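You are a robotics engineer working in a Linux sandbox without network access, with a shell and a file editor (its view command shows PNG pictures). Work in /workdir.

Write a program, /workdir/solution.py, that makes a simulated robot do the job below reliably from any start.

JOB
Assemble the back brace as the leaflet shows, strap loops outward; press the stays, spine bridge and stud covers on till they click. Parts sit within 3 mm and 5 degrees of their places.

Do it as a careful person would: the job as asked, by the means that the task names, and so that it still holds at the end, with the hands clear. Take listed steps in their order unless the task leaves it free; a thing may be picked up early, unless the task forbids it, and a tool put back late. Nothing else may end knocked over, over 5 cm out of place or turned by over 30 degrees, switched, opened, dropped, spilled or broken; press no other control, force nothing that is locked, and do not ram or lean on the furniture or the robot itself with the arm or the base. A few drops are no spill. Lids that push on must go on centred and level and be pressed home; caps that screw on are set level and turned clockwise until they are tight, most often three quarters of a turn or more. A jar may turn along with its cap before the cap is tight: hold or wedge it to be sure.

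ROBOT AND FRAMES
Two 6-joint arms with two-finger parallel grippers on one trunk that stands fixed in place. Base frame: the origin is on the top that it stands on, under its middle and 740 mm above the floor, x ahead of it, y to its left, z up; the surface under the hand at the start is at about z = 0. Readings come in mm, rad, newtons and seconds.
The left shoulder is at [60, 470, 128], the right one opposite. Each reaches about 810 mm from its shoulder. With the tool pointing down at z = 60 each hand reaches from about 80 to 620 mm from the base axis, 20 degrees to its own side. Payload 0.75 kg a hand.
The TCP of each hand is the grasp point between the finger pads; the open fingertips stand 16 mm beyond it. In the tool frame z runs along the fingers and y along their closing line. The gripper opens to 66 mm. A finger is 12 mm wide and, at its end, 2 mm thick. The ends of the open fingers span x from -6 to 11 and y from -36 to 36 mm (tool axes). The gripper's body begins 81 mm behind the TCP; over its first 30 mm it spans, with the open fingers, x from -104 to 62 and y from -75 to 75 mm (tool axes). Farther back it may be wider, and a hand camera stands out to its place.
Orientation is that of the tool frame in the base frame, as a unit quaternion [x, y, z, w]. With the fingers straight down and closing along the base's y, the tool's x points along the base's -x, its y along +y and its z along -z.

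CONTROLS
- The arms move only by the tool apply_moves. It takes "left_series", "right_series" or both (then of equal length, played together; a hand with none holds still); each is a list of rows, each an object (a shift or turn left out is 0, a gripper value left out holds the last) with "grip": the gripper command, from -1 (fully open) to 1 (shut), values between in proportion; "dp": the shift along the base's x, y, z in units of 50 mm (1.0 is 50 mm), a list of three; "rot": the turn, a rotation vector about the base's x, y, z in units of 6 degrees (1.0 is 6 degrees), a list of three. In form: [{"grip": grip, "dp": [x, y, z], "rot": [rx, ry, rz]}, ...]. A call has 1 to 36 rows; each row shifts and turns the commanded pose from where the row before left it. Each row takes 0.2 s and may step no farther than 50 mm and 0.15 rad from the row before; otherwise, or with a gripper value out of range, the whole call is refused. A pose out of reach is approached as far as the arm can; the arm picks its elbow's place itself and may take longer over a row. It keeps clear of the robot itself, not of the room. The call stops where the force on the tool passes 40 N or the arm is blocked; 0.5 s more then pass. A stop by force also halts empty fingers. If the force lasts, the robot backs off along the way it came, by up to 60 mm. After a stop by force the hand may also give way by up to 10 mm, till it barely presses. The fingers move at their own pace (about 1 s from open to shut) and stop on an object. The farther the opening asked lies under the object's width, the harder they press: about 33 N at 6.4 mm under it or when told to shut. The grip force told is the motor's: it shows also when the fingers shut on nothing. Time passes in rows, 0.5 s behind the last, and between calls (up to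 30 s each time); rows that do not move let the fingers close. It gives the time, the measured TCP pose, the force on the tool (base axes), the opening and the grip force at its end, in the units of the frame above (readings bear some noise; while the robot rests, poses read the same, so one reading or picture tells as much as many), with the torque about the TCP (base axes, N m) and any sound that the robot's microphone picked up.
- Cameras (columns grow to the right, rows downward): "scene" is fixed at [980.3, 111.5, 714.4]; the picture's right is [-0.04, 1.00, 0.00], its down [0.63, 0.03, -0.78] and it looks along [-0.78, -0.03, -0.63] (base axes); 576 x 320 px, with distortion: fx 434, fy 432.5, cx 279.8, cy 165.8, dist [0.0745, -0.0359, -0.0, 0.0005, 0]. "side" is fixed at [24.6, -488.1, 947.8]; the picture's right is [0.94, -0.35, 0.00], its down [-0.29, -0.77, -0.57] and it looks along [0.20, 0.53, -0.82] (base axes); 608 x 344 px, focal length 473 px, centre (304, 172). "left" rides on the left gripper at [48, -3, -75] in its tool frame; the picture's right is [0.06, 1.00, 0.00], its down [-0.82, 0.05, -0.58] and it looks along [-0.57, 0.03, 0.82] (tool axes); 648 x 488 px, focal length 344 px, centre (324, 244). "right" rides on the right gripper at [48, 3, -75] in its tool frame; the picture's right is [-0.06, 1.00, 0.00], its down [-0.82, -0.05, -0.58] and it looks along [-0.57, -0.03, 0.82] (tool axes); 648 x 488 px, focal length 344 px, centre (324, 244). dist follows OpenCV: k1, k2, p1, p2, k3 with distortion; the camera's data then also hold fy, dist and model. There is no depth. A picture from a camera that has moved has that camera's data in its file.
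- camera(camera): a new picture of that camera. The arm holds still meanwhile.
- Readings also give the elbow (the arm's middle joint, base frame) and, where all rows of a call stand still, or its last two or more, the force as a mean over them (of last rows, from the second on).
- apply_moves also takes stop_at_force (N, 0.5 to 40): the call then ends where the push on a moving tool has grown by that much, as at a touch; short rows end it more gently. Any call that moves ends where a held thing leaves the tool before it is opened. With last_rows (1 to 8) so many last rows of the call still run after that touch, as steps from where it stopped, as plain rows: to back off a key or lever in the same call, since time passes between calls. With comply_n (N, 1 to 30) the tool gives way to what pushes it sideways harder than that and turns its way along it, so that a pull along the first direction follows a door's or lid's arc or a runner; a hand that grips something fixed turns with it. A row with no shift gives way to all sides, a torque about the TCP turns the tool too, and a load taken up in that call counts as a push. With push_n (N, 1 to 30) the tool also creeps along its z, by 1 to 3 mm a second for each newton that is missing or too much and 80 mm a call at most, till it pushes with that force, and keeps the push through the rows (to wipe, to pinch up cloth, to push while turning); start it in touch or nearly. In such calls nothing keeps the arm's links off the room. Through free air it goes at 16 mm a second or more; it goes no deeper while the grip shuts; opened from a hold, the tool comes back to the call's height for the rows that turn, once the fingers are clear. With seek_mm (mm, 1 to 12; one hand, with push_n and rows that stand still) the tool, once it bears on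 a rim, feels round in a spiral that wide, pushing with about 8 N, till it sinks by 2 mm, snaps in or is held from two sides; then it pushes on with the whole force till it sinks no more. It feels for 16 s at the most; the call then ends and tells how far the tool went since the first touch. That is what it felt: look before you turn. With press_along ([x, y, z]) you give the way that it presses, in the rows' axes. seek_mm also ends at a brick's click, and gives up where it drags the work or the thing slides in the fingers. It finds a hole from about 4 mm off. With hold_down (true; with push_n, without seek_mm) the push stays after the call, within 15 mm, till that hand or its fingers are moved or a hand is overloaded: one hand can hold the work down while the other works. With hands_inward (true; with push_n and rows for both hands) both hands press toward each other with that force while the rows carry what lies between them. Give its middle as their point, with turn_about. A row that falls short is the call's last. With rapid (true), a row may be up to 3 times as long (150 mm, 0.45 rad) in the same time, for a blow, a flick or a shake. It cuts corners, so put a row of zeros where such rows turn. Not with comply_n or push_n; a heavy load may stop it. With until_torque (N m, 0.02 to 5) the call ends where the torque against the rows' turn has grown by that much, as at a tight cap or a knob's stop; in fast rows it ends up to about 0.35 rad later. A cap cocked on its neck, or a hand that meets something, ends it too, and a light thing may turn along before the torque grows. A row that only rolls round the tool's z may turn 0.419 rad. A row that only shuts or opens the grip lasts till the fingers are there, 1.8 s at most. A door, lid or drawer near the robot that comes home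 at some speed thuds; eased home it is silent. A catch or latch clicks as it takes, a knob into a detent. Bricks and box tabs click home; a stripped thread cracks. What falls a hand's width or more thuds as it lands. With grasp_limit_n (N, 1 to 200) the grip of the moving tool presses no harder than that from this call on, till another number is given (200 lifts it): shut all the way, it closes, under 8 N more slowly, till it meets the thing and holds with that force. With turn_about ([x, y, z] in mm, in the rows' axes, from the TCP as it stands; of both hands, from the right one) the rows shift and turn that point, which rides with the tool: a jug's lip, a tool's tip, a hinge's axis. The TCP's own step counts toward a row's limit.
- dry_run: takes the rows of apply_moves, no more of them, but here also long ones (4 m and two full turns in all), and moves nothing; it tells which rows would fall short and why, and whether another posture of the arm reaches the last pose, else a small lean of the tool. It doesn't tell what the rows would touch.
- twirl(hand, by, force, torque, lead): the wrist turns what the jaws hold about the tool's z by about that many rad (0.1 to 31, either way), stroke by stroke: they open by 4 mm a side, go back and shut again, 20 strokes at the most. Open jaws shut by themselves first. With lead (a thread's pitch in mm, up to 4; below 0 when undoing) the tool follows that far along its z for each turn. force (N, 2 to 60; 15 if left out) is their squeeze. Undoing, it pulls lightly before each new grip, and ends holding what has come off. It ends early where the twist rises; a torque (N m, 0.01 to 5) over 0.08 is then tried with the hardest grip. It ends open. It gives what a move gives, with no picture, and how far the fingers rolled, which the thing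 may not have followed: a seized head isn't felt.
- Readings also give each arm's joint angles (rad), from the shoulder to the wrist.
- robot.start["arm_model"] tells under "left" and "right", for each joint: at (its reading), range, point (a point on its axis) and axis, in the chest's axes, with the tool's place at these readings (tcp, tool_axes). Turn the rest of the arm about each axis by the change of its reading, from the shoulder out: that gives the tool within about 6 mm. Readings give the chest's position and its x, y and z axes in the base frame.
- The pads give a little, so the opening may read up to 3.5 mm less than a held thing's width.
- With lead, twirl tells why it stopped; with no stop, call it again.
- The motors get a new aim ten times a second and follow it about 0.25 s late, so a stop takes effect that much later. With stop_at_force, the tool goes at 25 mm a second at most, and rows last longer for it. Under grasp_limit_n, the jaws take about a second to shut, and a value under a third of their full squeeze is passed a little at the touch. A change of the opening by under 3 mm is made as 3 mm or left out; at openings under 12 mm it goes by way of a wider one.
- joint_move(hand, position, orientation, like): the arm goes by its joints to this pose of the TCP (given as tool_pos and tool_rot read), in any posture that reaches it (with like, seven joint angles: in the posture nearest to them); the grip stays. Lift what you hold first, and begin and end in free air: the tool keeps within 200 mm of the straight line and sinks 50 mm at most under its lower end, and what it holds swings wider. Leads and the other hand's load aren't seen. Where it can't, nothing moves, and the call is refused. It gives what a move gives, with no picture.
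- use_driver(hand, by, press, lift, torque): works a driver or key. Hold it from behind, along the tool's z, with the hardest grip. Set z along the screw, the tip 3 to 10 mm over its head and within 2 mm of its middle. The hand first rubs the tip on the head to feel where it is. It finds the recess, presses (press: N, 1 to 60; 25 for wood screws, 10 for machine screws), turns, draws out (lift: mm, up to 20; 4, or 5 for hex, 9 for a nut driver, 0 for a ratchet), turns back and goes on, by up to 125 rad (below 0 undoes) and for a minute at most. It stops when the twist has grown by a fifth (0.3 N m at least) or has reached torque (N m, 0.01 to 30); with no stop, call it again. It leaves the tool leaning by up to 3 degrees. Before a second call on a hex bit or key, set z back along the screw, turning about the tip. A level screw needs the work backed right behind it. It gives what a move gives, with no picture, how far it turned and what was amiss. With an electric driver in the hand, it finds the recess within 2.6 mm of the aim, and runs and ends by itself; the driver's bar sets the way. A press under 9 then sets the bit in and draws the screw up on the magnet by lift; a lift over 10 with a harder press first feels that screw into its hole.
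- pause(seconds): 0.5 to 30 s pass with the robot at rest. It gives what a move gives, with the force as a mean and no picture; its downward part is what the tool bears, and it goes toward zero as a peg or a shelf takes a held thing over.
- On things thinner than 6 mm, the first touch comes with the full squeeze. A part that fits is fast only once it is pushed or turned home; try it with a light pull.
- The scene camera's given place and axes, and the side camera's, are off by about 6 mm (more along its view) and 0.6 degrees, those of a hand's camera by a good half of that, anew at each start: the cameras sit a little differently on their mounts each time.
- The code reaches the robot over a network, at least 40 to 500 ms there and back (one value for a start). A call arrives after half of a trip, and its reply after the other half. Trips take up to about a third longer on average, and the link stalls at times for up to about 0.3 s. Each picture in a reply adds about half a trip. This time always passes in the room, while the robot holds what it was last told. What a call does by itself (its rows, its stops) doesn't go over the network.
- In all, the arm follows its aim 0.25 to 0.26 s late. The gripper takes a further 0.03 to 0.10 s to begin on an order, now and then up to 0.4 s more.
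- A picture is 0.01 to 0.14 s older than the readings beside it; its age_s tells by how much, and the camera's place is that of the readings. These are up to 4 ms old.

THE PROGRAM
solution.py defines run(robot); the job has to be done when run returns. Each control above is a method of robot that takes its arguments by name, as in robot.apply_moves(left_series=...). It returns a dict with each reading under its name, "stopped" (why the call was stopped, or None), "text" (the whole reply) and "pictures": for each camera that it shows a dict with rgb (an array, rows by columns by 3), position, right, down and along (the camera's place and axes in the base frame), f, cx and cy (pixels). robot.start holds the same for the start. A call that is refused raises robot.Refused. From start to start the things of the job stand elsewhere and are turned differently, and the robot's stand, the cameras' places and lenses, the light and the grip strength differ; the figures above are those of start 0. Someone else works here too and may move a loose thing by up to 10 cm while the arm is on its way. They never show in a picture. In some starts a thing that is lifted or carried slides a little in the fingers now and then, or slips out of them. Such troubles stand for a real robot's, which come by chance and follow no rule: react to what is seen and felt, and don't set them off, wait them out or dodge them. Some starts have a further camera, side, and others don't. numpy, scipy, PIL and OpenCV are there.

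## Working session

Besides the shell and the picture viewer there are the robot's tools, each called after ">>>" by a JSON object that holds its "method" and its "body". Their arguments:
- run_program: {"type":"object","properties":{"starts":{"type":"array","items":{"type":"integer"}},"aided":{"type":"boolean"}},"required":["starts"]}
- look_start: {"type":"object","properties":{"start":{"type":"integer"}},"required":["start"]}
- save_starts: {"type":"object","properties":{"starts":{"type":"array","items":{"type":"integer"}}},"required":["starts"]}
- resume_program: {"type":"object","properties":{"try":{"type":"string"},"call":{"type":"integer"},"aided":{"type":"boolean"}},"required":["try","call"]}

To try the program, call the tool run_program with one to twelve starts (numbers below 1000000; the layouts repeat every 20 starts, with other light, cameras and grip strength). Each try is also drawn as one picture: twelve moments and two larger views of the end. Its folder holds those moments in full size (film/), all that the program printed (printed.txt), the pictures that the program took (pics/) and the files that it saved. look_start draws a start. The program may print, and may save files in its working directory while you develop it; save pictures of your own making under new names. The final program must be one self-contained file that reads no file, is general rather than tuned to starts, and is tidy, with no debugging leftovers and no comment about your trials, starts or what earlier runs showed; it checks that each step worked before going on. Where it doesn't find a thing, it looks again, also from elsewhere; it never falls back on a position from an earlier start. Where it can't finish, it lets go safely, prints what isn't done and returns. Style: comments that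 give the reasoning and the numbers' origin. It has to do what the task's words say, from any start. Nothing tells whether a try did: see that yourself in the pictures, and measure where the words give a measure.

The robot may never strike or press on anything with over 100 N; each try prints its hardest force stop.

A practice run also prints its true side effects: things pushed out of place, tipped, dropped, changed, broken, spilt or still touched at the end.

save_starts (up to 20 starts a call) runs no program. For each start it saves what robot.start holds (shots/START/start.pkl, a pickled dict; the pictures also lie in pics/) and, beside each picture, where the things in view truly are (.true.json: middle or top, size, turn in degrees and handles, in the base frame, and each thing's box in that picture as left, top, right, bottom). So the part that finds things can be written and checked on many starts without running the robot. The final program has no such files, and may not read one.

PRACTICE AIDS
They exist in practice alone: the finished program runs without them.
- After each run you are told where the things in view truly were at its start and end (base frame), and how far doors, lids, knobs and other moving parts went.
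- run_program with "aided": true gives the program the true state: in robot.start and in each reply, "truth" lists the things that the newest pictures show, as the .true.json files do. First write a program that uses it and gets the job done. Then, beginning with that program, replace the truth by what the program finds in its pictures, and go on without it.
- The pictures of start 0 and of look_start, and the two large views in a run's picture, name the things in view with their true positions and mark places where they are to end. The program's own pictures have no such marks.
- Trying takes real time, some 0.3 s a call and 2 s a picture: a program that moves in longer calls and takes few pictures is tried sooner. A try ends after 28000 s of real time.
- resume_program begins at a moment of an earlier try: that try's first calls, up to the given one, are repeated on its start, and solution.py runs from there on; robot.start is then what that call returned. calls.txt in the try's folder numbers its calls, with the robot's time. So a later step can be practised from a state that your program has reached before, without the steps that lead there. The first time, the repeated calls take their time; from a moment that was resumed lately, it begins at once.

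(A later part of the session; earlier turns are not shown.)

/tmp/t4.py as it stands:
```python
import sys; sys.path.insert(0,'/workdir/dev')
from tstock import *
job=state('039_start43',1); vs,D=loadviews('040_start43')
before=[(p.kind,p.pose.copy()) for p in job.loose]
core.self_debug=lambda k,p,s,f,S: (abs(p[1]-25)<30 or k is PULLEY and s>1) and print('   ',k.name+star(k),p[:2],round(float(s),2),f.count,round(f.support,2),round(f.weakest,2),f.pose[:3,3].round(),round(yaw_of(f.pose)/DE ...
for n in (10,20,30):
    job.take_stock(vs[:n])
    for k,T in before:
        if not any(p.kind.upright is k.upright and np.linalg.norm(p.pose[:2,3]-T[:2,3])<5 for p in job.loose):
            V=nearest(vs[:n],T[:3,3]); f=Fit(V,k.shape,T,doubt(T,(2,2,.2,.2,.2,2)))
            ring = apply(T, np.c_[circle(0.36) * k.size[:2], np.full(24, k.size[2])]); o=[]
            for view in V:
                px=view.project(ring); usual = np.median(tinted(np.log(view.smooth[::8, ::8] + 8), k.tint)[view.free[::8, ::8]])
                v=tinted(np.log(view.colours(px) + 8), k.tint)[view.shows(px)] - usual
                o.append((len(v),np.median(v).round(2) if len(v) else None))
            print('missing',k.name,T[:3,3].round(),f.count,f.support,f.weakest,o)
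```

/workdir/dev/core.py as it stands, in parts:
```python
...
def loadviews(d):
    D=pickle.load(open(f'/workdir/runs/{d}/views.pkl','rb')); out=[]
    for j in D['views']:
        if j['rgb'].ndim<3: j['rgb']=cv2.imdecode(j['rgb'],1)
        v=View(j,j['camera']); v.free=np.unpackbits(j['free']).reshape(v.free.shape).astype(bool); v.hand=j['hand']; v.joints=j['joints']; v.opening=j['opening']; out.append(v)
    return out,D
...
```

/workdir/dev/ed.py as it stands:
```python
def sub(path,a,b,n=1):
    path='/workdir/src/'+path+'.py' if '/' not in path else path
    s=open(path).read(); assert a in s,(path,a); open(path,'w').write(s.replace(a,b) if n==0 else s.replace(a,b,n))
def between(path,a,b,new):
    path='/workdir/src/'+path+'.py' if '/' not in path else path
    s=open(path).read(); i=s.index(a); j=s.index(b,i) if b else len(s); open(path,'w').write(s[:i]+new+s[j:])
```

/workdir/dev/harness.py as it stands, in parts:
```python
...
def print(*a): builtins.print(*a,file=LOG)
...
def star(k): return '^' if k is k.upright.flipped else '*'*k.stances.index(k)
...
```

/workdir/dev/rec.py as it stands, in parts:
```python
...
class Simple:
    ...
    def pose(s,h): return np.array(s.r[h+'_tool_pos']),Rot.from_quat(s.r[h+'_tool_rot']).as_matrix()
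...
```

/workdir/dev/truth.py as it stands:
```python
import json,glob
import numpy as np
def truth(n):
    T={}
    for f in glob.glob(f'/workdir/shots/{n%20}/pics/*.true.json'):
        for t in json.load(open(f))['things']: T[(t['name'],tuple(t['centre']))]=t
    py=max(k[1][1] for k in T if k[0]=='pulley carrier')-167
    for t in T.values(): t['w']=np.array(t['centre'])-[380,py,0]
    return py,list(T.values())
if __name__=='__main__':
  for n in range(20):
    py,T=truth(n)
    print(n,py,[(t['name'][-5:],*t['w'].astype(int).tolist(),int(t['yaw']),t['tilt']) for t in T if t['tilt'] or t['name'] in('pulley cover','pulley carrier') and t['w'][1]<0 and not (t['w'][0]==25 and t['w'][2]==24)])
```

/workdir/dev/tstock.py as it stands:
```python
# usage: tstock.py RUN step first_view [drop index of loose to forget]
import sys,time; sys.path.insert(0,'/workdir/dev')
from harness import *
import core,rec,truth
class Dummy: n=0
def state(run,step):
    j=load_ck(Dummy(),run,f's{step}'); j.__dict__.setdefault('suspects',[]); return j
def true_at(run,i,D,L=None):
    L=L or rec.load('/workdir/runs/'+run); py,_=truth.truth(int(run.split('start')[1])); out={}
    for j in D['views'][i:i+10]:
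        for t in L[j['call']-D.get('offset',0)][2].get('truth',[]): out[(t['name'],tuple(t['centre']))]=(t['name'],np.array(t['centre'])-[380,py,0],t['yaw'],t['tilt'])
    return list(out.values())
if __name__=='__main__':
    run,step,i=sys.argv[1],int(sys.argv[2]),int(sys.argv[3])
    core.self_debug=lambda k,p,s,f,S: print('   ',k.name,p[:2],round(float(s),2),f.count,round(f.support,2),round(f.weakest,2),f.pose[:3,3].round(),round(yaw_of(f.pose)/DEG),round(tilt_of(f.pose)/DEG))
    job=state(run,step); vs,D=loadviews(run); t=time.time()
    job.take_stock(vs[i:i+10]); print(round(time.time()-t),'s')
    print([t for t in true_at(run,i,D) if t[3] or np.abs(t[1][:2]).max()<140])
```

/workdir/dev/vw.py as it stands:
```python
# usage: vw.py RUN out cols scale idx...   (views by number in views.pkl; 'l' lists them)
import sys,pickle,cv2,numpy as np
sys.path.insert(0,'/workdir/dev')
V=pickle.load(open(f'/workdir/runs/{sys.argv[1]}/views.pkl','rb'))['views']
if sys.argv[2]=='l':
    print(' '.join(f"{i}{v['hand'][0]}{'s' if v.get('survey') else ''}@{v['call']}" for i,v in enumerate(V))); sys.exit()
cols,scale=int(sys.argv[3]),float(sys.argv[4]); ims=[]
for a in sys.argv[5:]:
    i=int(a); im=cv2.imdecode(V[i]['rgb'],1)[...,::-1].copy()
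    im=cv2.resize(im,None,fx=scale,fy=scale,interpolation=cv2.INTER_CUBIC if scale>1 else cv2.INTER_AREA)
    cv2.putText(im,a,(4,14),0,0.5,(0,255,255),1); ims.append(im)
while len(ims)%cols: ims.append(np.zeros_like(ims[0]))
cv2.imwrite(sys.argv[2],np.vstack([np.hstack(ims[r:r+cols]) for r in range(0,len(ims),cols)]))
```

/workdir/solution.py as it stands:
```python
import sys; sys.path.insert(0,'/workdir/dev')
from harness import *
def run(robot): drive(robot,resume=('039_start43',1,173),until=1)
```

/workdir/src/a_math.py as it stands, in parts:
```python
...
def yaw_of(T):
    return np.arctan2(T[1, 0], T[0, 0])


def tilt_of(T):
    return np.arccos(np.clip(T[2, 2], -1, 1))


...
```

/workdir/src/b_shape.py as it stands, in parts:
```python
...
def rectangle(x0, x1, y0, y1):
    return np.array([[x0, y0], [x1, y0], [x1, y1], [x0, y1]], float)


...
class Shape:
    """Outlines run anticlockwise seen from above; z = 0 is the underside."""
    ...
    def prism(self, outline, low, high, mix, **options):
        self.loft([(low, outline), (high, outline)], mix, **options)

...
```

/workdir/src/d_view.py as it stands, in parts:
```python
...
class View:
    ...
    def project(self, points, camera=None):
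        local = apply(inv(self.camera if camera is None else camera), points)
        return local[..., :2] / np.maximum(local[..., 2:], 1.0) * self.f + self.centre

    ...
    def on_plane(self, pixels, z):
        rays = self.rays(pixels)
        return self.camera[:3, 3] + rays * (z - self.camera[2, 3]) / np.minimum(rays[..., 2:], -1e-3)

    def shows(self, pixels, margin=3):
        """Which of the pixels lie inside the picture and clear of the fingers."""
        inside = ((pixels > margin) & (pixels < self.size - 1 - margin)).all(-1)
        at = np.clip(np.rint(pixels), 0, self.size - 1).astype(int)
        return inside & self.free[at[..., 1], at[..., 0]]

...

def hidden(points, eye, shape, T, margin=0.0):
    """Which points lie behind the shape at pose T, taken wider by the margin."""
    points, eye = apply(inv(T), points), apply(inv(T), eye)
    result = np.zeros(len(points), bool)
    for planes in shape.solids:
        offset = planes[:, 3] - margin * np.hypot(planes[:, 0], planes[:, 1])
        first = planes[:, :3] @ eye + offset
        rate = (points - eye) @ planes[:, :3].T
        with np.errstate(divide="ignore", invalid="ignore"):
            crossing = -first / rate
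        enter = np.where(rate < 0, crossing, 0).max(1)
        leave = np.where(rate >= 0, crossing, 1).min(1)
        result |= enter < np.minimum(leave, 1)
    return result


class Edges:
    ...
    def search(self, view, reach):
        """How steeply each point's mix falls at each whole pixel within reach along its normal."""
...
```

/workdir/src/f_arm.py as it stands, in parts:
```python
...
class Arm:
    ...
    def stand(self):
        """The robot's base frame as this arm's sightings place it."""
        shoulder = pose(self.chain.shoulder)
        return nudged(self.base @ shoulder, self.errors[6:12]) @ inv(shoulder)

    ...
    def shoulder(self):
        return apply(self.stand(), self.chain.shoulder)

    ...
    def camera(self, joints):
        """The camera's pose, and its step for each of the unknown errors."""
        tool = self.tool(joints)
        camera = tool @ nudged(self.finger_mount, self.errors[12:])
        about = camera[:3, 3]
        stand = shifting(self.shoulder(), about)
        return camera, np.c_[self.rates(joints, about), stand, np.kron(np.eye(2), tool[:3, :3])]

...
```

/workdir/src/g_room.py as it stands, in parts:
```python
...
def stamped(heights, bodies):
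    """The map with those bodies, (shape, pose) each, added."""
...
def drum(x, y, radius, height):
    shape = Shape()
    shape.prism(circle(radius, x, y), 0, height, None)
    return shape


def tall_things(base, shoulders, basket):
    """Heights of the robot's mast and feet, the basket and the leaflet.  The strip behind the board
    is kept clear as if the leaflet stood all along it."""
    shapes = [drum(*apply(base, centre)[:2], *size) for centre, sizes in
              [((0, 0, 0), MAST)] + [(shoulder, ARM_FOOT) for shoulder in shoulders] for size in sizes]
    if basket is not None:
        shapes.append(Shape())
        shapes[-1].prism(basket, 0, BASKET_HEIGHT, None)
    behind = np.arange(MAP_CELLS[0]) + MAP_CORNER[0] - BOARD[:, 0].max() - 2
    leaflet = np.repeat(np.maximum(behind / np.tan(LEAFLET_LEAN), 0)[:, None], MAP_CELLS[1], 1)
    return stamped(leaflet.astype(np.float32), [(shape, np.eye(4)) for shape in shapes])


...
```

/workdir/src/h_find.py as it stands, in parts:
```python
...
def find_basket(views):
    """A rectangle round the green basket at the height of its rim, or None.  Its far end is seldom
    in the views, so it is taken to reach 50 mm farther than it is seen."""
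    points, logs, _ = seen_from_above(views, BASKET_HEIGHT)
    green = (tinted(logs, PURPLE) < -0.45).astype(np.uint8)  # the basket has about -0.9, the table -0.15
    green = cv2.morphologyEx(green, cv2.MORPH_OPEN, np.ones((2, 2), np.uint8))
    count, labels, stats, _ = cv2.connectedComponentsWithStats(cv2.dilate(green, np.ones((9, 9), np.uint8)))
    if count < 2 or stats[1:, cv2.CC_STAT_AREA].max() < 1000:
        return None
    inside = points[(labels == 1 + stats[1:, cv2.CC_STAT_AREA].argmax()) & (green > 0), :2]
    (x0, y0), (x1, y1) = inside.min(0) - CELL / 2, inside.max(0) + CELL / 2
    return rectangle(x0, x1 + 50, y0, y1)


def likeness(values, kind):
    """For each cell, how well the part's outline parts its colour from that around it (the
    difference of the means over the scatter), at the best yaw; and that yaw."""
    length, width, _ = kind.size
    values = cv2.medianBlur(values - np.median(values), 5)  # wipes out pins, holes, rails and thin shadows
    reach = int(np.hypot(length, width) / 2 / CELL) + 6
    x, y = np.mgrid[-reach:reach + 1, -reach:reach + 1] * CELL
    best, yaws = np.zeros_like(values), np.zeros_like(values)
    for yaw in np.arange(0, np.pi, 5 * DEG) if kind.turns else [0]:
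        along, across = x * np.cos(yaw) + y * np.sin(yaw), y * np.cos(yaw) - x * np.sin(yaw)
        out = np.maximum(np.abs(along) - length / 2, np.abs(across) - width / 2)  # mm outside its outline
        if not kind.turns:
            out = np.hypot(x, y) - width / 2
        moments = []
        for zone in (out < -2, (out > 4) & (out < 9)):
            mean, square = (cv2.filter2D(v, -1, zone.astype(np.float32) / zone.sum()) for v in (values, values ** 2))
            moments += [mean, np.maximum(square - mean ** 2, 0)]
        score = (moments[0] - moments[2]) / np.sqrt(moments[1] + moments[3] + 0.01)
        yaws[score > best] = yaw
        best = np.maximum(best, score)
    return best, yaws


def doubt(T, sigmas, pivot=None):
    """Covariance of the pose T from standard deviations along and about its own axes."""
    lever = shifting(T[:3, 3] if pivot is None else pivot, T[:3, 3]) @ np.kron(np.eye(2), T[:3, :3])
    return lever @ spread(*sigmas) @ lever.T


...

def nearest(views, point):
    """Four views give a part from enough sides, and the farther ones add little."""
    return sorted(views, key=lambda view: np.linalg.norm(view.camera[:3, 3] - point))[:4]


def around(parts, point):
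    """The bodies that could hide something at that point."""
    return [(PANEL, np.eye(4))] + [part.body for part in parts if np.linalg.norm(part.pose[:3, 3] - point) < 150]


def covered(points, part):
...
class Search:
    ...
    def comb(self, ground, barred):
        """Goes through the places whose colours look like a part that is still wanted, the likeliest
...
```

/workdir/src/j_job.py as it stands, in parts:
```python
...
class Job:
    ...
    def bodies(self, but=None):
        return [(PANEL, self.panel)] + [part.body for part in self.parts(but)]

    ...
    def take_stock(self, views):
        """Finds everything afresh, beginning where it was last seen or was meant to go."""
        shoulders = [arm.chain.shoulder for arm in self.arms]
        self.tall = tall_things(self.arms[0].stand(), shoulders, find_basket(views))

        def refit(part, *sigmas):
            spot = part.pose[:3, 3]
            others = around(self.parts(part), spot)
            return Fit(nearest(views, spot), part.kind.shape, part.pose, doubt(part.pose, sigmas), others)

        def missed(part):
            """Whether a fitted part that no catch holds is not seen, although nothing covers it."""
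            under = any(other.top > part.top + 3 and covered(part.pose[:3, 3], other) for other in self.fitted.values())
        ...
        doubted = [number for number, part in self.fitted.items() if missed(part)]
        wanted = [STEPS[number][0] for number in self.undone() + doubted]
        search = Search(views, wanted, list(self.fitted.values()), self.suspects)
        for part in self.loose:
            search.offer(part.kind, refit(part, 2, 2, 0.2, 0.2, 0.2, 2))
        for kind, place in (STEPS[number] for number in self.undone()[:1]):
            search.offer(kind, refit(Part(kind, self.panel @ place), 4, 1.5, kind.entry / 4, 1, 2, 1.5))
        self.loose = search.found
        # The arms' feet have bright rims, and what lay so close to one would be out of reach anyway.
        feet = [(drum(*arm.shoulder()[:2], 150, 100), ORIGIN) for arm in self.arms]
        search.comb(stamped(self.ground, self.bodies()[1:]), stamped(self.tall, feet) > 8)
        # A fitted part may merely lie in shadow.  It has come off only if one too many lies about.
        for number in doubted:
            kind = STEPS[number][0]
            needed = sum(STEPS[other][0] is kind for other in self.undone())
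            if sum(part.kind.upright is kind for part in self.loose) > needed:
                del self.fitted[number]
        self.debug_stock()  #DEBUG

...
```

```bash
cd /workdir; cp -r src /tmp/src_0700; cd dev && PYTHONPATH=. python - <<'EOF'
from ed import *
sub('d_view','''def hidden(points, eye, shape, T, margin=0.0):''','''def hidden(points, eye, shape, T, margin=0.0):''')
sub('h_find','''    """A rectangle round the green basket at the height of its rim, or None.  Its far end is seldom
    in the views, so it is taken to reach 50 mm farther than it is seen."""
    points, logs, _''','''    """A box round the green basket's rim, or an empty shape.  Its far end is seldom in the views, so
    it is taken to reach 50 mm farther than it is seen."""
    basket = Shape()
    points, logs, _''')
between('h_find','    if count < 2 or stats','def likeness','''    if count > 1 and stats[1:, cv2.CC_STAT_AREA].max() >= 1000:
        inside = points[(labels == 1 + stats[1:, cv2.CC_STAT_AREA].argmax()) & (green > 0), :2]
        (x0, y0), (x1, y1) = inside.min(0) - CELL / 2, inside.max(0) + CELL / 2
        basket.prism(rectangle(x0, x1 + 50, y0, y1), 0, BASKET_HEIGHT, None)
    return basket


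def past(view, basket):
    """The view without what the basket hides at 25 mm, the top of a cover on the board."""
    pixels = np.stack(np.meshgrid(*map(np.arange, view.size)), -1).reshape(-1, 2)
    behind = hidden(view.on_plane(pixels, 25), view.camera[:3, 3], basket, np.eye(4))
    view = copy.copy(view)
    view.free = view.free & ~behind.reshape(view.free.shape)
    return view


''')
sub('g_room','''    if basket is not None:
        shapes.append(Shape())
        shapes[-1].prism(basket, 0, BASKET_HEIGHT, None)
''','')
sub('g_room','for shape in shapes])','for shape in shapes + [basket]])')
sub('j_job','''        shoulders = [arm.chain.shoulder for arm in self.arms]
        self.tall = tall_things(self.arms[0].stand(), shoulders, find_basket(views))
''','''        shoulders, basket = [arm.chain.shoulder for arm in self.arms], find_basket(views)
        self.tall = tall_things(self.arms[0].stand(), shoulders, basket)
        views = [past(view, basket) for view in views]
''')
between('h_find','def nearest(','def around','''def nearest(views, point):
    """Four views give a part from enough sides, and the farther ones add little.  One that does not
    show its middle counts as a step of the sweep farther off."""
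    def distance(view):
        return np.linalg.norm(view.camera[:3, 3] - point) + 110 * (not view.shows(view.project(point)))

    return sorted(views, key=distance)[:4]


''')
EOF
cd /workdir; python /tmp/t4.py 2>&1 | cut -c1-250; cat dev/tscore.py | head -20
```

```text
    stud cover [-2.  2.] 1.79 143 0.43 0.38 [-11.   8.  21.] 0 0
    stud cover [-66.  30.] 1.24 183 0.39 0.3 [-70.  33.  18.] 0 0
    stud cover [60. 40.] 1.22 152 0.49 0.31 [55. 45. 11.] -2 16
    stud cover [126.  44.] 1.21 57 0.61 0.28 [129.  43.   6.] 0 38
    stud cover [100.  12.] 1.17 158 0.47 0.44 [97. 17. 12.] 0 0
    stud cover [-88.  20.] 1.17 168 0.46 0.21 [-91.  19.  15.] 1 8
    stud cover [-134.   22.] 1.09 64 0.45 0.35 [-143.   25.    9.] 0 0
    stud cover [126.  12.] 1.09 69 0.54 0.19 [121.  11.   3.] 0 40
    stud cover [126.  54.] 1.06 60 0.67 0.36 [127.  51.   8.] 0 40
    stud cover [126.  24.] 1.06 38 0.82 0.57 [129.  19.   8.] 0 50
    stud cover [-198.   18.] 1.05 179 0.25 0.12 [-201.   18.    9.] 0 0
    stud cover [96. 38.] 1.05 149 0.34 0.25 [92. 39. 13.] 0 0
   stock 17 of 18 []
missing stud cover [ 57. 151.   9.] 128 0.484375 0.3955068088113711 [(24, np.float32(0.59)), (24, np.float32(0.59)), (0, None), (24, np.float32(0.35))]
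missing long stay [ 49. 131.   9.] 295 0.36271186440677966 0.14852281858970648 [(24, np.float32(0.17)), (24, np.float32(0.06)), (0, None), (23, np.float32(-0.11))]
    stud cover [-46.  40.] 1.84 166 0.27 0.18 [-45.  46.  13.] 0 0
    stud cover [-4.  0.] 1.79 200 0.47 0.3 [-1.  1. 24.] 2 32
    stud cover [-38.   0.] 1.62 166 0.14 0.1 [-38.   5.  13.] 0 0
    stud cover [-36.  40.] 1.28 171 0.26 0.17 [-35.  46.  13.] 0 0
    stud cover [-88.  20.] 1.17 186 0.4 0.24 [-89.  20.  22.] 0 28
    stud cover [128.  42.] 1.12 158 0.46 0.24 [127.  45.   8.] 0 43
    stud cover [-26.  40.] 1.1 176 0.27 0.16 [-26.  46.  13.] 0 0
    stud cover [-134.   22.] 1.09 102 0.47 0.45 [-140.   21.    9.] 0 0
    stud cover [128.   4.] 1.06 82 0.51 0.17 [130.   3.   6.] 0 58
    stud cover [-198.   18.] 1.05 208 0.12 0.03 [-201.   17.    9.] 0 0
    stud cover* [64. 40.] 1.05 151 0.72 0.39 [61. 35. 12.] -89 39
    stud cover [98. 14.] 1.04 173 0.45 0.42 [93. 17. 13.] 0 0
    stud cover [128.  52.] 1.04 161 0.5 0.23 [128.  51.   8.] 0 39
    stud cover [128.  32.] 1.03 161 0.48 0.24 [128.  34.   7.] -2 41
    stud cover [128.  16.] 1.03 103 0.64 0.21 [130.  14.   6.] 0 60
    stud cover [-10.  40.] 1.0 194 0.25 0.16 [-10.  46.  13.] 0 0
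   stock 17 of 18 []
missing stud cover [ 57. 151.   9.] 209 0.5885167464114832 0.5617891685071923 [(24, np.float32(0.27)), (24, np.float32(0.37)), (24, np.float32(0.59)), (24, np.float32(0.59))]
missing long stay [ 49. 131.   9.] 436 0.2981651376146789 0.11666501368531797 [(24, np.float32(0.03)), (24, np.float32(-0.0)), (24, np.float32(0.17)), (24, np.float32(0.06))]
    stud cover [-46.  40.] 1.84 166 0.27 0.18 [-45.  46.  13.] 0 0
    stud cover [-4.  0.] 1.79 204 0.4 0.24 [-3.  2. 23.] 0 28
    stud cover [-38.   0.] 1.62 184 0.15 0.08 [-37.   4.  13.] 0 0
    stud cover [-198.   22.] 1.46 210 0.16 0.06 [-201.   20.    9.] 0 0
    stud cover [-36.  40.] 1.28 171 0.26 0.17 [-35.  46.  13.] 0 0
    stud cover [-88.  20.] 1.17 228 0.44 0.22 [-91.  20.  19.] 0 14
    stud cover [128.  42.] 1.12 158 0.46 0.24 [127.  45.   8.] 0 43
    stud cover [-26.  40.] 1.1 176 0.27 0.16 [-26.  46.  13.] 0 0
    stud cover* [-174.   48.] 1.06 74 0.66 0.39 [-168.   45.   11.] 166 36
    stud cover [128.   4.] 1.06 82 0.51 0.17 [130.   3.   6.] 0 58
    stud cover* [64. 40.] 1.05 151 0.72 0.39 [61. 35. 12.] -89 39
    stud cover [98. 14.] 1.04 173 0.45 0.42 [93. 17. 13.] 0 0
    stud cover [128.  52.] 1.04 161 0.5 0.23 [128.  51.   8.] 0 39
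    stud cover [128.  32.] 1.03 161 0.48 0.24 [128.  34.   7.] -2 41
    stud cover [128.  16.] 1.03 103 0.64 0.21 [130.  14.   6.] 0 60
    stud cover [-134.   28.] 1.03 143 0.3 0.09 [-136.   31.   17.] -4 43
    stud cover [-10.  40.] 1.0 194 0.25 0.16 [-10.  46.  13.] 0 0
   stock 16 of 18 []
missing stud cover [ 57. 151.   9.] 209 0.5885167464114832 0.5617891685071923 [(24, np.float32(0.27)), (24, np.float32(0.37)), (24, np.float32(0.59)), (24, np.float32(0.59))]
missing long stay [ 49. 131.   9.] 361 0.3601108033240997 0.16134091515673768 [(24, np.float32(0.03)), (24, np.float32(-0.0)), (24, np.float32(0.17)), (19, np.float32(0.13))]
import sys,time; sys.path.insert(0,'/workdir/dev')
from exp import *
import truth,core
KINDS={k.name:k for k,_ in STEPS}; KINDS['lace pulley']=PULLEY
def surveys():
    out=[]
    for d in sorted(glob.glob('/workdir/runs/0[23]*')):
        d=d.split('/')[-1]
        if not os.path.exists(f'/workdir/runs/{d}/views.pkl'): continue
        try: D=pickle.load(open(f'/workdir/runs/{d}/views.pkl','rb'))
        except Exception: continue
        idx=[i for i,j in enumerate(D['views']) if j.get('survey')]
        if len(idx)<10 or D.get('offset',0)>10 or idx[0]>9: continue
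        n=int(d.split('start')[1])
        if n in [o[1] for o in out]: continue
        out.append((d,n,idx[:10]))
    return out
if __name__=='__main__':
    data=[]
    for d,n,idx in surveys()+[('030_start9',9,list(range(117,127)))]:
```

```bash
cd /workdir; cat > /tmp/t4.py <<'EOF'
import sys; sys.path.insert(0,'/workdir/dev')
from tstock import *
job=state('039_start43',1); vs,D=loadviews('040_start43')
print([(star(p.kind),p.pose[:3,3].round()) for p in job.loose if p.kind.upright is CAP])
core.self_debug=lambda k,p,s,f,S: (k.upright is CAP and p[0]<-80 and p[1]>150 and s>1.3) and print('   ',k.name+star(k),p[:2],round(float(s),2),f.count,round(f.support,2),round(f.weakest,2),f.pose[:3,3].round(),round(yaw_of(f.pose)/DEG),round(tilt_of(f.pose)/DEG))
for n in (10,20,30):
    job.take_stock(vs[:n])
    for p in job.loose:
        if p.kind.upright is CAP:
            f=Fit(nearest(vs[:n],p.pose[:3,3]),p.kind.shape,p.pose,doubt(p.pose,(2,2,.2,.2,.2,2)))
            print(star(p.kind),p.pose[:3,3].round(),f.count,round(f.support,2),round(f.weakest,2))
EOF
python /tmp/t4.py 2>&1 | cut -c1-250; head -1 runs/039_start43/log.txt
```

```text
[('', array([-142.,  289.,    9.])), ('**', array([-229.,  180.,    0.])), ('', array([-86., 256.,   9.])), ('', array([ 57., 151.,   9.]))]
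    stud cover [-144.  290.] 2.67 92 0.61 0.57 [-141.  292.   20.] 0 0
    stud cover [-88. 258.] 2.43 68 0.82 0.73 [-86. 257.   8.] -1 2
    stud cover [-226.  182.] 2.34 94 0.49 0.42 [-226.  181.   11.] 0 0
   stock 17 of 18 []
 [-142.  289.    9.] 91 0.85 0.8
** [-229.  180.    0.] 95 0.88 0.82
 [-86. 256.   9.] 107 0.91 0.87
 [ 57. -49.   9.] 124 0.66 0.46
    stud cover [-144.  290.] 2.67 91 0.69 0.43 [-141.  290.   12.] 0 8
    stud cover [-226.  182.] 2.34 52 0.69 0.44 [-229.  179.    1.] 0 9
    stud cover [-88. 258.] 2.04 166 0.4 0.27 [-87. 261.  20.] 0 0
   stock 17 of 18 []
 [-142.  289.    9.] 150 0.85 0.8
** [-229.  179.   -0.] 134 0.88 0.81
 [-86. 256.   9.] 177 0.86 0.79
* [ 49. 145.  14.] 169 0.63 0.48
    stud cover [-144.  290.] 2.69 24 1.0 1.0 [-142.  290.   11.] 0 1
    stud cover [-226.  182.] 2.54 156 0.54 0.48 [-227.  181.   11.] 0 0
    stud cover [-88. 258.] 2.09 181 0.6 0.3 [-88. 260.  20.] 0 0
    stud cover [-444.  248.] 1.53 41 0.27 0.21 [-450.  243.   -0.] 0 0
   stock 16 of 18 []
 [-142.  290.    9.] 200 0.84 0.73
** [-229.  179.   -0.] 181 0.87 0.78
 [-86. 256.   9.] 186 0.86 0.78
   stock 19 of 19 [('pley', -271, -180, 0, 0), ('pley', -238, -284, 0, 0), ('pley', -238, -69, 0, 0), ('pley', -260, 15, 0, 0), ('sdge', -155, 0, 16, 0), ('sver', -142, 289, 9, 0), ('sver**', -229, 179, 0, 0), ('sver', -86, 256, 9, 0), ('pley', -200, -238, 5, 33), ('pver', 77, -290, 9, 0), ('ltay', 24, 278, 17, 0), ('pley', -97, -291, 9, 0), ('stay', 25, 233, 17, 0), ('ltay', 24, 366, 17, 0), ('stay', 25, 322, 17, 0), ('pier', -59, -149, 14, 5), ('pier', 25, 176, 17, 0), ('pver', -16, -373, 9, 0), ('sver', 57, 153, 9, 0)]
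```

```bash
cd /workdir; ls shots/3 shots/3/pics 2>/dev/null | head -20; cat dev/truth.py
```

```text
shots/3:
pics
start.pkl

shots/3/pics:
000_left.json
000_left.png
000_left.true.json
000_right.json
000_right.png
000_right.true.json
000_scene.json
000_scene.png
000_scene.true.json
000_side.json
000_side.png
000_side.true.json
import json,glob
import numpy as np
def truth(n):
    T={}
    for f in glob.glob(f'/workdir/shots/{n%20}/pics/*.true.json'):
        for t in json.load(open(f))['things']: T[(t['name'],tuple(t['centre']))]=t
    py=max(k[1][1] for k in T if k[0]=='pulley carrier')-167
    for t in T.values(): t['w']=np.array(t['centre'])-[380,py,0]
    return py,list(T.values())
if __name__=='__main__':
  for n in range(20):
    py,T=truth(n)
    print(n,py,[(t['name'][-5:],*t['w'].astype(int).tolist(),int(t['yaw']),t['tilt']) for t in T if t['tilt'] or t['name'] in('pulley cover','pulley carrier') and t['w'][1]<0 and not (t['w'][0]==25 and t['w'][2]==24)])
```

```bash
cd /workdir; cat > /tmp/t5.py <<'EOF'
import sys; sys.path.insert(0,'/workdir/dev')
import truth,numpy as np,collections
for n in range(20):
    py,T=truth.truth(n)
    d=sorted((round(min(np.hypot(t['centre'][0]-60,abs(t['centre'][1])-470),999)),t['name'],t['centre']) for t in T)
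    c=collections.Counter(t['name'][-7:] for t in T)
    print(n,py,len(T),d[0],d[1][:2], c['d cover'],c[' pulley'])
EOF
python /tmp/t5.py; grep -h "stock" runs/03[0-7]*/log.txt | grep "19 of 19" | grep -o "('sver[*]*', [-0-9]*, [-0-9]*" | awk -F, '$2<-200' | sort | uniq | head -40 | tr '\n' ' '
```

```text
0 55.0 16 (266, 'stud cover', [291.0, 339.0, 15.0]) (271, 'stud cover') 2 6
1 -45.0 16 (187, 'lace pulley', [193.0, -339.0, 13.0]) (245, 'stud cover') 2 6
2 55.0 16 (227, 'stud cover', [176.0, 275.0, 6.0]) (256, 'lace pulley') 2 6
3 105.0 16 (134, 'stud cover', [141.0, 363.0, 6.0]) (194, 'stud cover') 2 6
4 -45.0 16 (165, 'lace pulley', [149.0, -331.0, 4.0]) (201, 'stud cover') 2 6
5 105.0 16 (206, 'stud cover', [256.0, 406.0, 15.0]) (235, 'stud cover') 2 6
6 -45.0 16 (198, 'lace pulley', [189.0, -320.0, 13.0]) (230, 'lace pulley') 2 6
7 5.0 16 (209, 'lace pulley', [146.0, -279.0, 4.0]) (276, 'stud cover') 2 6
8 55.0 16 (216, 'stud cover', [273.0, 435.0, 15.0]) (228, 'stud cover') 2 6
9 -45.0 16 (234, 'stud cover', [253.0, 337.0, 15.0]) (281, 'lace pulley') 2 6
10 55.0 16 (151, 'stud cover', [144.0, 344.0, 6.0]) (271, 'stud cover') 2 6
11 5.0 16 (208, 'lace pulley', [142.0, -279.0, 4.0]) (254, 'lace pulley') 2 6
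12 55.0 16 (221, 'stud cover', [150.0, 268.0, 6.0]) (235, 'stud cover') 2 6
13 55.0 16 (209, 'stud cover', [213.0, 327.0, 15.0]) (244, 'lace pulley') 2 6
14 55.0 16 (221, 'stud cover', [276.0, 425.0, 15.0]) (250, 'stud cover') 2 6
15 -45.0 16 (242, 'lace pulley', [141.0, -242.0, 4.0]) (294, 'lace pulley') 2 6
16 -45.0 16 (190, 'lace pulley', [148.0, -302.0, 4.0]) (204, 'lace pulley') 2 6
17 -45.0 16 (278, 'lace pulley', [240.0, -258.0, 13.0]) (305, 'pulley cover') 2 6
18 5.0 16 (205, 'lace pulley', [147.0, -284.0, 4.0]) (279, 'stud cover') 2 6
19 55.0 16 (216, 'stud cover', [263.0, 396.0, 15.0]) (245, 'stud cover') 2 6
('sver', -216, 207 ('sver', -223, 252 ('sver', -230, 192 ('sver', -230, 214 ('sver', -232, 274 ('sver', -235, 154 ('sver', -238, 184 ('sver', -253, 277 ('sver', -338, 168 
```

```bash
cd /workdir/dev && PYTHONPATH=. python - <<'EOF'
from ed import *
sub('j_job','''        # The arms' feet have bright rims, and what lay so close to one would be out of reach anyway.
        feet = [(drum(*arm.shoulder()[:2], 150, 100), ORIGIN) for arm in self.arms]
        search.comb(stamped(self.ground, self.bodies()[1:]), stamped(self.tall, feet) > 8)
''','''        # The tall things have bright rims, and no part's middle comes nearer to them than half its width.
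        barred = cv2.dilate(self.tall, np.ones((13, 13))) > 8
        search.comb(stamped(self.ground, self.bodies()[1:]), barred)
''')
EOF
cd /workdir; python /tmp/t4.py 2>&1 | cut -c1-250;  ls runs/*/views.pkl | while read f; do r=$(basename $(dirname $f)); echo $r $(python dev/vw.py $r l | tr ' ' '\n' | grep -c 's@'); done
```

```text
[('', array([-142.,  289.,    9.])), ('**', array([-229.,  180.,    0.])), ('', array([-86., 256.,   9.])), ('', array([ 57., 151.,   9.]))]
    stud cover [-236.  262.] 7.12 52 0.88 0.9 [-239.  258.   -0.] 0 0
   stock 17 of 18 []
 [-142.  289.    9.] 91 0.85 0.8
** [-229.  180.    0.] 95 0.88 0.82
 [-86. 256.   9.] 107 0.91 0.87
 [-239.  258.   -0.] 51 0.9 0.91
   stock 17 of 18 []
 [-142.  289.    9.] 150 0.85 0.8
** [-229.  179.   -0.] 134 0.88 0.81
 [-86. 256.   9.] 177 0.86 0.79
 [-239.  258.   -0.] 98 0.89 0.85
   stock 17 of 18 []
 [-142.  290.    9.] 200 0.84 0.73
** [-229.  179.   -0.] 181 0.87 0.78
 [-86. 256.   9.] 186 0.86 0.78
 [-239.  258.   -0.] 149 0.89 0.84
014_start0 0
015_start0 0
015_start12 0
015_start13 0
015_start6 0
017_start0 0
023_start1 50
023_start5 50
025_start14 80
026_start14 0
027_start11 10
028_start3 40
032_start13 10
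033_start12 20
035_start19 30
036_start17 10
040_start43 30Traceback (most recent call last):
  File "/workdir/dev/vw.py", line 6, in <module>
    print(' '.join(f"{i}{v['hand'][0]}{'s' if v.get('survey') else ''}@{v['call']}" for i,v in enumerate(V))); sys.exit()
          ~~~~~~~~^^^^^^^^^^^^^^^^^^^^^^^^^^^^^^^^^^^^^^^^^^^^^^^^^^^^^^^^^^^^^^^^^^^^^^^^^^^^^^^^^^^^^^^^^^
  File "/workdir/dev/vw.py", line 6, in <genexpr>
    print(' '.join(f"{i}{v['hand'][0]}{'s' if v.get('survey') else ''}@{v['call']}" for i,v in enumerate(V))); sys.exit()
                                                                        ~^^^^^^^^
KeyError: 'call'
Traceback (most recent call last):
  File "/workdir/dev/vw.py", line 6, in <module>
    print(' '.join(f"{i}{v['hand'][0]}{'s' if v.get('survey') else ''}@{v['call']}" for i,v in enumerate(V))); sys.exit()
          ~~~~~~~~^^^^^^^^^^^^^^^^^^^^^^^^^^^^^^^^^^^^^^^^^^^^^^^^^^^^^^^^^^^^^^^^^^^^^^^^^^^^^^^^^^^^^^^^^^
  File "/workdir/dev/vw.py", line 6, in <genexpr>
    print(' '.join(f"{i}{v['hand'][0]}{'s' if v.get('survey') else ''}@{v['call']}" for i,v in enumerate(V))); sys.exit()
                                                                        ~^^^^^^^^
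KeyError: 'call'
Traceback (most recent call last):
  File "/workdir/dev/vw.py", line 6, in <module>
    print(' '.join(f"{i}{v['hand'][0]}{'s' if v.get('survey') else ''}@{v['call']}" for i,v in enumerate(V))); sys.exit()
          ~~~~~~~~^^^^^^^^^^^^^^^^^^^^^^^^^^^^^^^^^^^^^^^^^^^^^^^^^^^^^^^^^^^^^^^^^^^^^^^^^^^^^^^^^^^^^^^^^^
  File "/workdir/dev/vw.py", line 6, in <genexpr>
    print(' '.join(f"{i}{v['hand'][0]}{'s' if v.get('survey') else ''}@{v['call']}" for i,v in enumerate(V))); sys.exit()
                                                                        ~^^^^^^^^
KeyError: 'call'
Traceback (most recent call last):
  File "/workdir/dev/vw.py", line 6, in <module>
    print(' '.join(f"{i}{v['hand'][0]}{'s' if v.get('survey') else ''}@{v['call']}" for i,v in enumerate(V))); sys.exit()
          ~~~~~~~~^^^^^^^^^^^^^^^^^^^^^^^^^^^^^^^^^^^^^^^^^^^^^^^^^^^^^^^^^^^^^^^^^^^^^^^^^^^^^^^^^^^^^^^^^^
  File "/workdir/dev/vw.py", line 6, in <genexpr>
    print(' '.join(f"{i}{v['hand'][0]}{'s' if v.get('survey') else ''}@{v['call']}" for i,v in enumerate(V))); sys.exit()
                                                                        ~^^^^^^^^
KeyError: 'call'
Traceback (most recent call last):
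  File "/workdir/dev/vw.py", line 6, in <module>
    print(' '.join(f"{i}{v['hand'][0]}{'s' if v.get('survey') else ''}@{v['call']}" for i,v in enumerate(V))); sys.exit()
          ~~~~~~~~^^^^^^^^^^^^^^^^^^^^^^^^^^^^^^^^^^^^^^^^^^^^^^^^^^^^^^^^^^^^^^^^^^^^^^^^^^^^^^^^^^^^^^^^^^
  File "/workdir/dev/vw.py", line 6, in <genexpr>
    print(' '.join(f"{i}{v['hand'][0]}{'s' if v.get('survey') else ''}@{v['call']}" for i,v in enumerate(V))); sys.exit()
                                                                        ~^^^^^^^^
KeyError: 'call'
Traceback (most recent call last):
  File "/workdir/dev/vw.py", line 6, in <module>
    print(' '.join(f"{i}{v['hand'][0]}{'s' if v.get('survey') else ''}@{v['call']}" for i,v in enumerate(V))); sys.exit()
          ~~~~~~~~^^^^^^^^^^^^^^^^^^^^^^^^^^^^^^^^^^^^^^^^^^^^^^^^^^^^^^^^^^^^^^^^^^^^^^^^^^^^^^^^^^^^^^^^^^
  File "/workdir/dev/vw.py", line 6, in <genexpr>
    print(' '.join(f"{i}{v['hand'][0]}{'s' if v.get('survey') else ''}@{v['call']}" for i,v in enumerate(V))); sys.exit()
                                                                        ~^^^^^^^^
KeyError: 'call'
```

```bash
cd /workdir; cat dev/build.py; python dev/build.py; wc solution.py; awk 'length>120{print FILENAME": "FNR}' solution.py; grep -n -i "debug\|trial\|run 0\|start [0-9]" solution.py; cat src/a_math.py src/e_fingers.py; python - <<'EOF'
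import ast,re,collections
s=open('/workdir/solution.py').read(); t=ast.parse(s)
names=collections.Counter(re.findall(r'[A-Za-z_][A-Za-z_0-9]*',s))
for n in ast.walk(t):
    if isinstance(n,(ast.FunctionDef,ast.ClassDef)) and names[n.name]<2: print('unused',n.name)
    if isinstance(n,ast.Name) and isinstance(n.ctx,ast.Store) and names[n.id]<2: print('unused var',n.id,n.lineno)
    if isinstance(n,ast.Attribute) and isinstance(n.ctx,ast.Store) and names[n.attr]<2: print('unused attr',n.attr,n.lineno)
    if isinstance(n,ast.FunctionDef):
        used={m.id for m in ast.walk(n) if isinstance(m,ast.Name) and isinstance(m.ctx,ast.Load)}
        for a in n.args.args:
            if a.arg not in used and a.arg!='self': print('unused arg',n.name,a.arg)
        for m in ast.walk(n):
            if isinstance(m,ast.Name) and isinstance(m.ctx,ast.Store) and m.id not in used and m.id!='_': print('unused local',n.name,m.id)
EOF
```

```text
import glob,re,sys
parts=[''.join(l for l in open(p) if '#DEBUG' not in l).strip('\n') for p in sorted(glob.glob('/workdir/src/*.py'))]
text=parts[0]+'\n\n'+'\n\n\n'.join(parts[1:])+'\n'
text=re.sub(r'\n{4,}','\n\n\n',text)
compile(text,'solution.py','exec')
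open(sys.argv[1] if len(sys.argv)>1 else '/workdir/solution.py','w').write(text)
print(len(text.splitlines()),'lines; longest',max(map(len,text.splitlines())),'debug' in text.lower())
2296 lines; longest 120 False
  2296  15379 119151 solution.py
648:            trials = np.repeat(best, 1500 // len(best), 0)
649:            trials = np.vstack([best, trials + random.normal(size=trials.shape) * radius])
650:            score = -0.004 * len(J) * (trials ** 2).sum(1)
654:                at = np.rint(trials @ (rate[:, :6] @ basis).T).astype(int) - edges.steps[0]
656:            best = trials[np.argsort(-score)[:10]]
import contextlib
import copy
import functools
import itertools

import cv2
import numpy as np
from scipy.linalg import block_diag
from scipy.optimize import linprog
from scipy.spatial import ConvexHull
from scipy.spatial.transform import Rotation

# ----------------------------------------------------------------------------------------------
# Poses.  Lengths are in mm and angles in rad; a pose is a 4 x 4 matrix.
# ----------------------------------------------------------------------------------------------

X, Y, Z = np.eye(3)
DEG = np.pi / 180


def unit(v):
    v = np.asarray(v, float)
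    return v / np.maximum(np.linalg.norm(v, axis=-1, keepdims=True), 1e-12)


def wrap(angle, period=2 * np.pi):
    return (angle + period / 2) % period - period / 2


def rot(vector):
    return cv2.Rodrigues(np.asarray(vector, float))[0]


def rotvec(matrix):
    return Rotation.from_matrix(matrix).as_rotvec()


def pose(position=(0, 0, 0), axes=None):
    T = np.eye(4)
    T[:3, 3] = position
    if axes is not None:
        T[:3, :3] = axes
    return T


def level(x, y, z, yaw=0.0):
    return pose((x, y, z), rot(Z * yaw))


def inv(T):
    return pose(-T[:3, :3].T @ T[:3, 3], T[:3, :3].T)


def apply(T, points):
    return np.asarray(points, float) @ T[:3, :3].T + T[:3, 3]


def nudged(T, step):
    """T shifted by step[:3] and turned about its own origin by step[3:], in the outer axes."""
    return pose(T[:3, 3] + step[:3], rot(step[3:]) @ T[:3, :3])


def gap(T, start):
    """The step for which nudged(start, step) is T."""
    return np.r_[T[:3, 3] - start[:3, 3], rotvec(T[:3, :3] @ start[:3, :3].T)]


def raised(T, height):
    return pose(T[:3, 3] + Z * height, T[:3, :3])


def yaw_of(T):
    return np.arctan2(T[1, 0], T[0, 0])


def tilt_of(T):
    return np.arccos(np.clip(T[2, 2], -1, 1))


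def spread(*sigmas):
    """Covariance of a step from three standard deviations in mm and three in degrees."""
    return np.diag((np.array(sigmas, float) * [1, 1, 1, DEG, DEG, DEG]) ** 2)


# ----------------------------------------------------------------------------------------------
# The fingers in the hand camera's picture.
# ----------------------------------------------------------------------------------------------

# A finger's contour as its camera sees it: tool x, distance outside half the opening, tool z.  It
# runs down the back of the finger, across the tip and up the pad (measured by the parallax between
# several openings; the tip is 16 mm beyond the TCP, as the robot's data say).
FINGER = np.array([[19.5, 26.2, -39.6], [8.55, 1.8, 16], [8.6, 0.05, 16], [-1.2, 0, 15.8], [-18, 4.6, -29.6]])
# The round root of the finger, which fills the sides of the picture when the jaws are nearly shut.
FINGER_ROOT = np.array([[29, 8, -49.3], [29, 60, -49.3], [10, 60, -62], [10, 8, -62]])
TIP = np.array([3.7, 0, 16])  # middle between the two fingertips, in the tool frame


def finger_points(points, opening, side):
    return (points + Y * opening / 2) * [1, side, 1]


def finger_shape(opening):
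    shape = Shape()
    for side in (-1, 1):
        line = finger_points(FINGER, opening, side)
        for a, b, outward in zip(line, line[1:], (X, X, -side * Y, -side * Y)):
            shape.edge(a, b, -Z, Z, outward, DARK)
    return shape.finish()


def free_of_fingers(view, mount, opening):
    """The pixels that the fingers leave free; mount is the camera's pose in the tool frame."""
    covered = np.zeros(view.free.shape, np.uint8)
    for side in (-1, 1):
        line = view.project(finger_points(FINGER, opening, side), mount)
        back, pad = (line[i] + 1500 * unit(line[i] - line[j]) for i, j in ((0, 1), (4, 3)))
        root = view.project(finger_points(FINGER_ROOT, opening, side), mount)
        for outline in (np.vstack([back, line, pad, [pad + [side * 2000, 0]]]), root):
            cv2.fillPoly(covered, [np.rint(outline).astype(np.int32)], 1)
    return cv2.dilate(covered, np.ones((7, 7), np.uint8)) == 0

unused __len__
```

```bash
cd /workdir; cp solution.py dev/solution_v2.py
```

```text
(no output)
```

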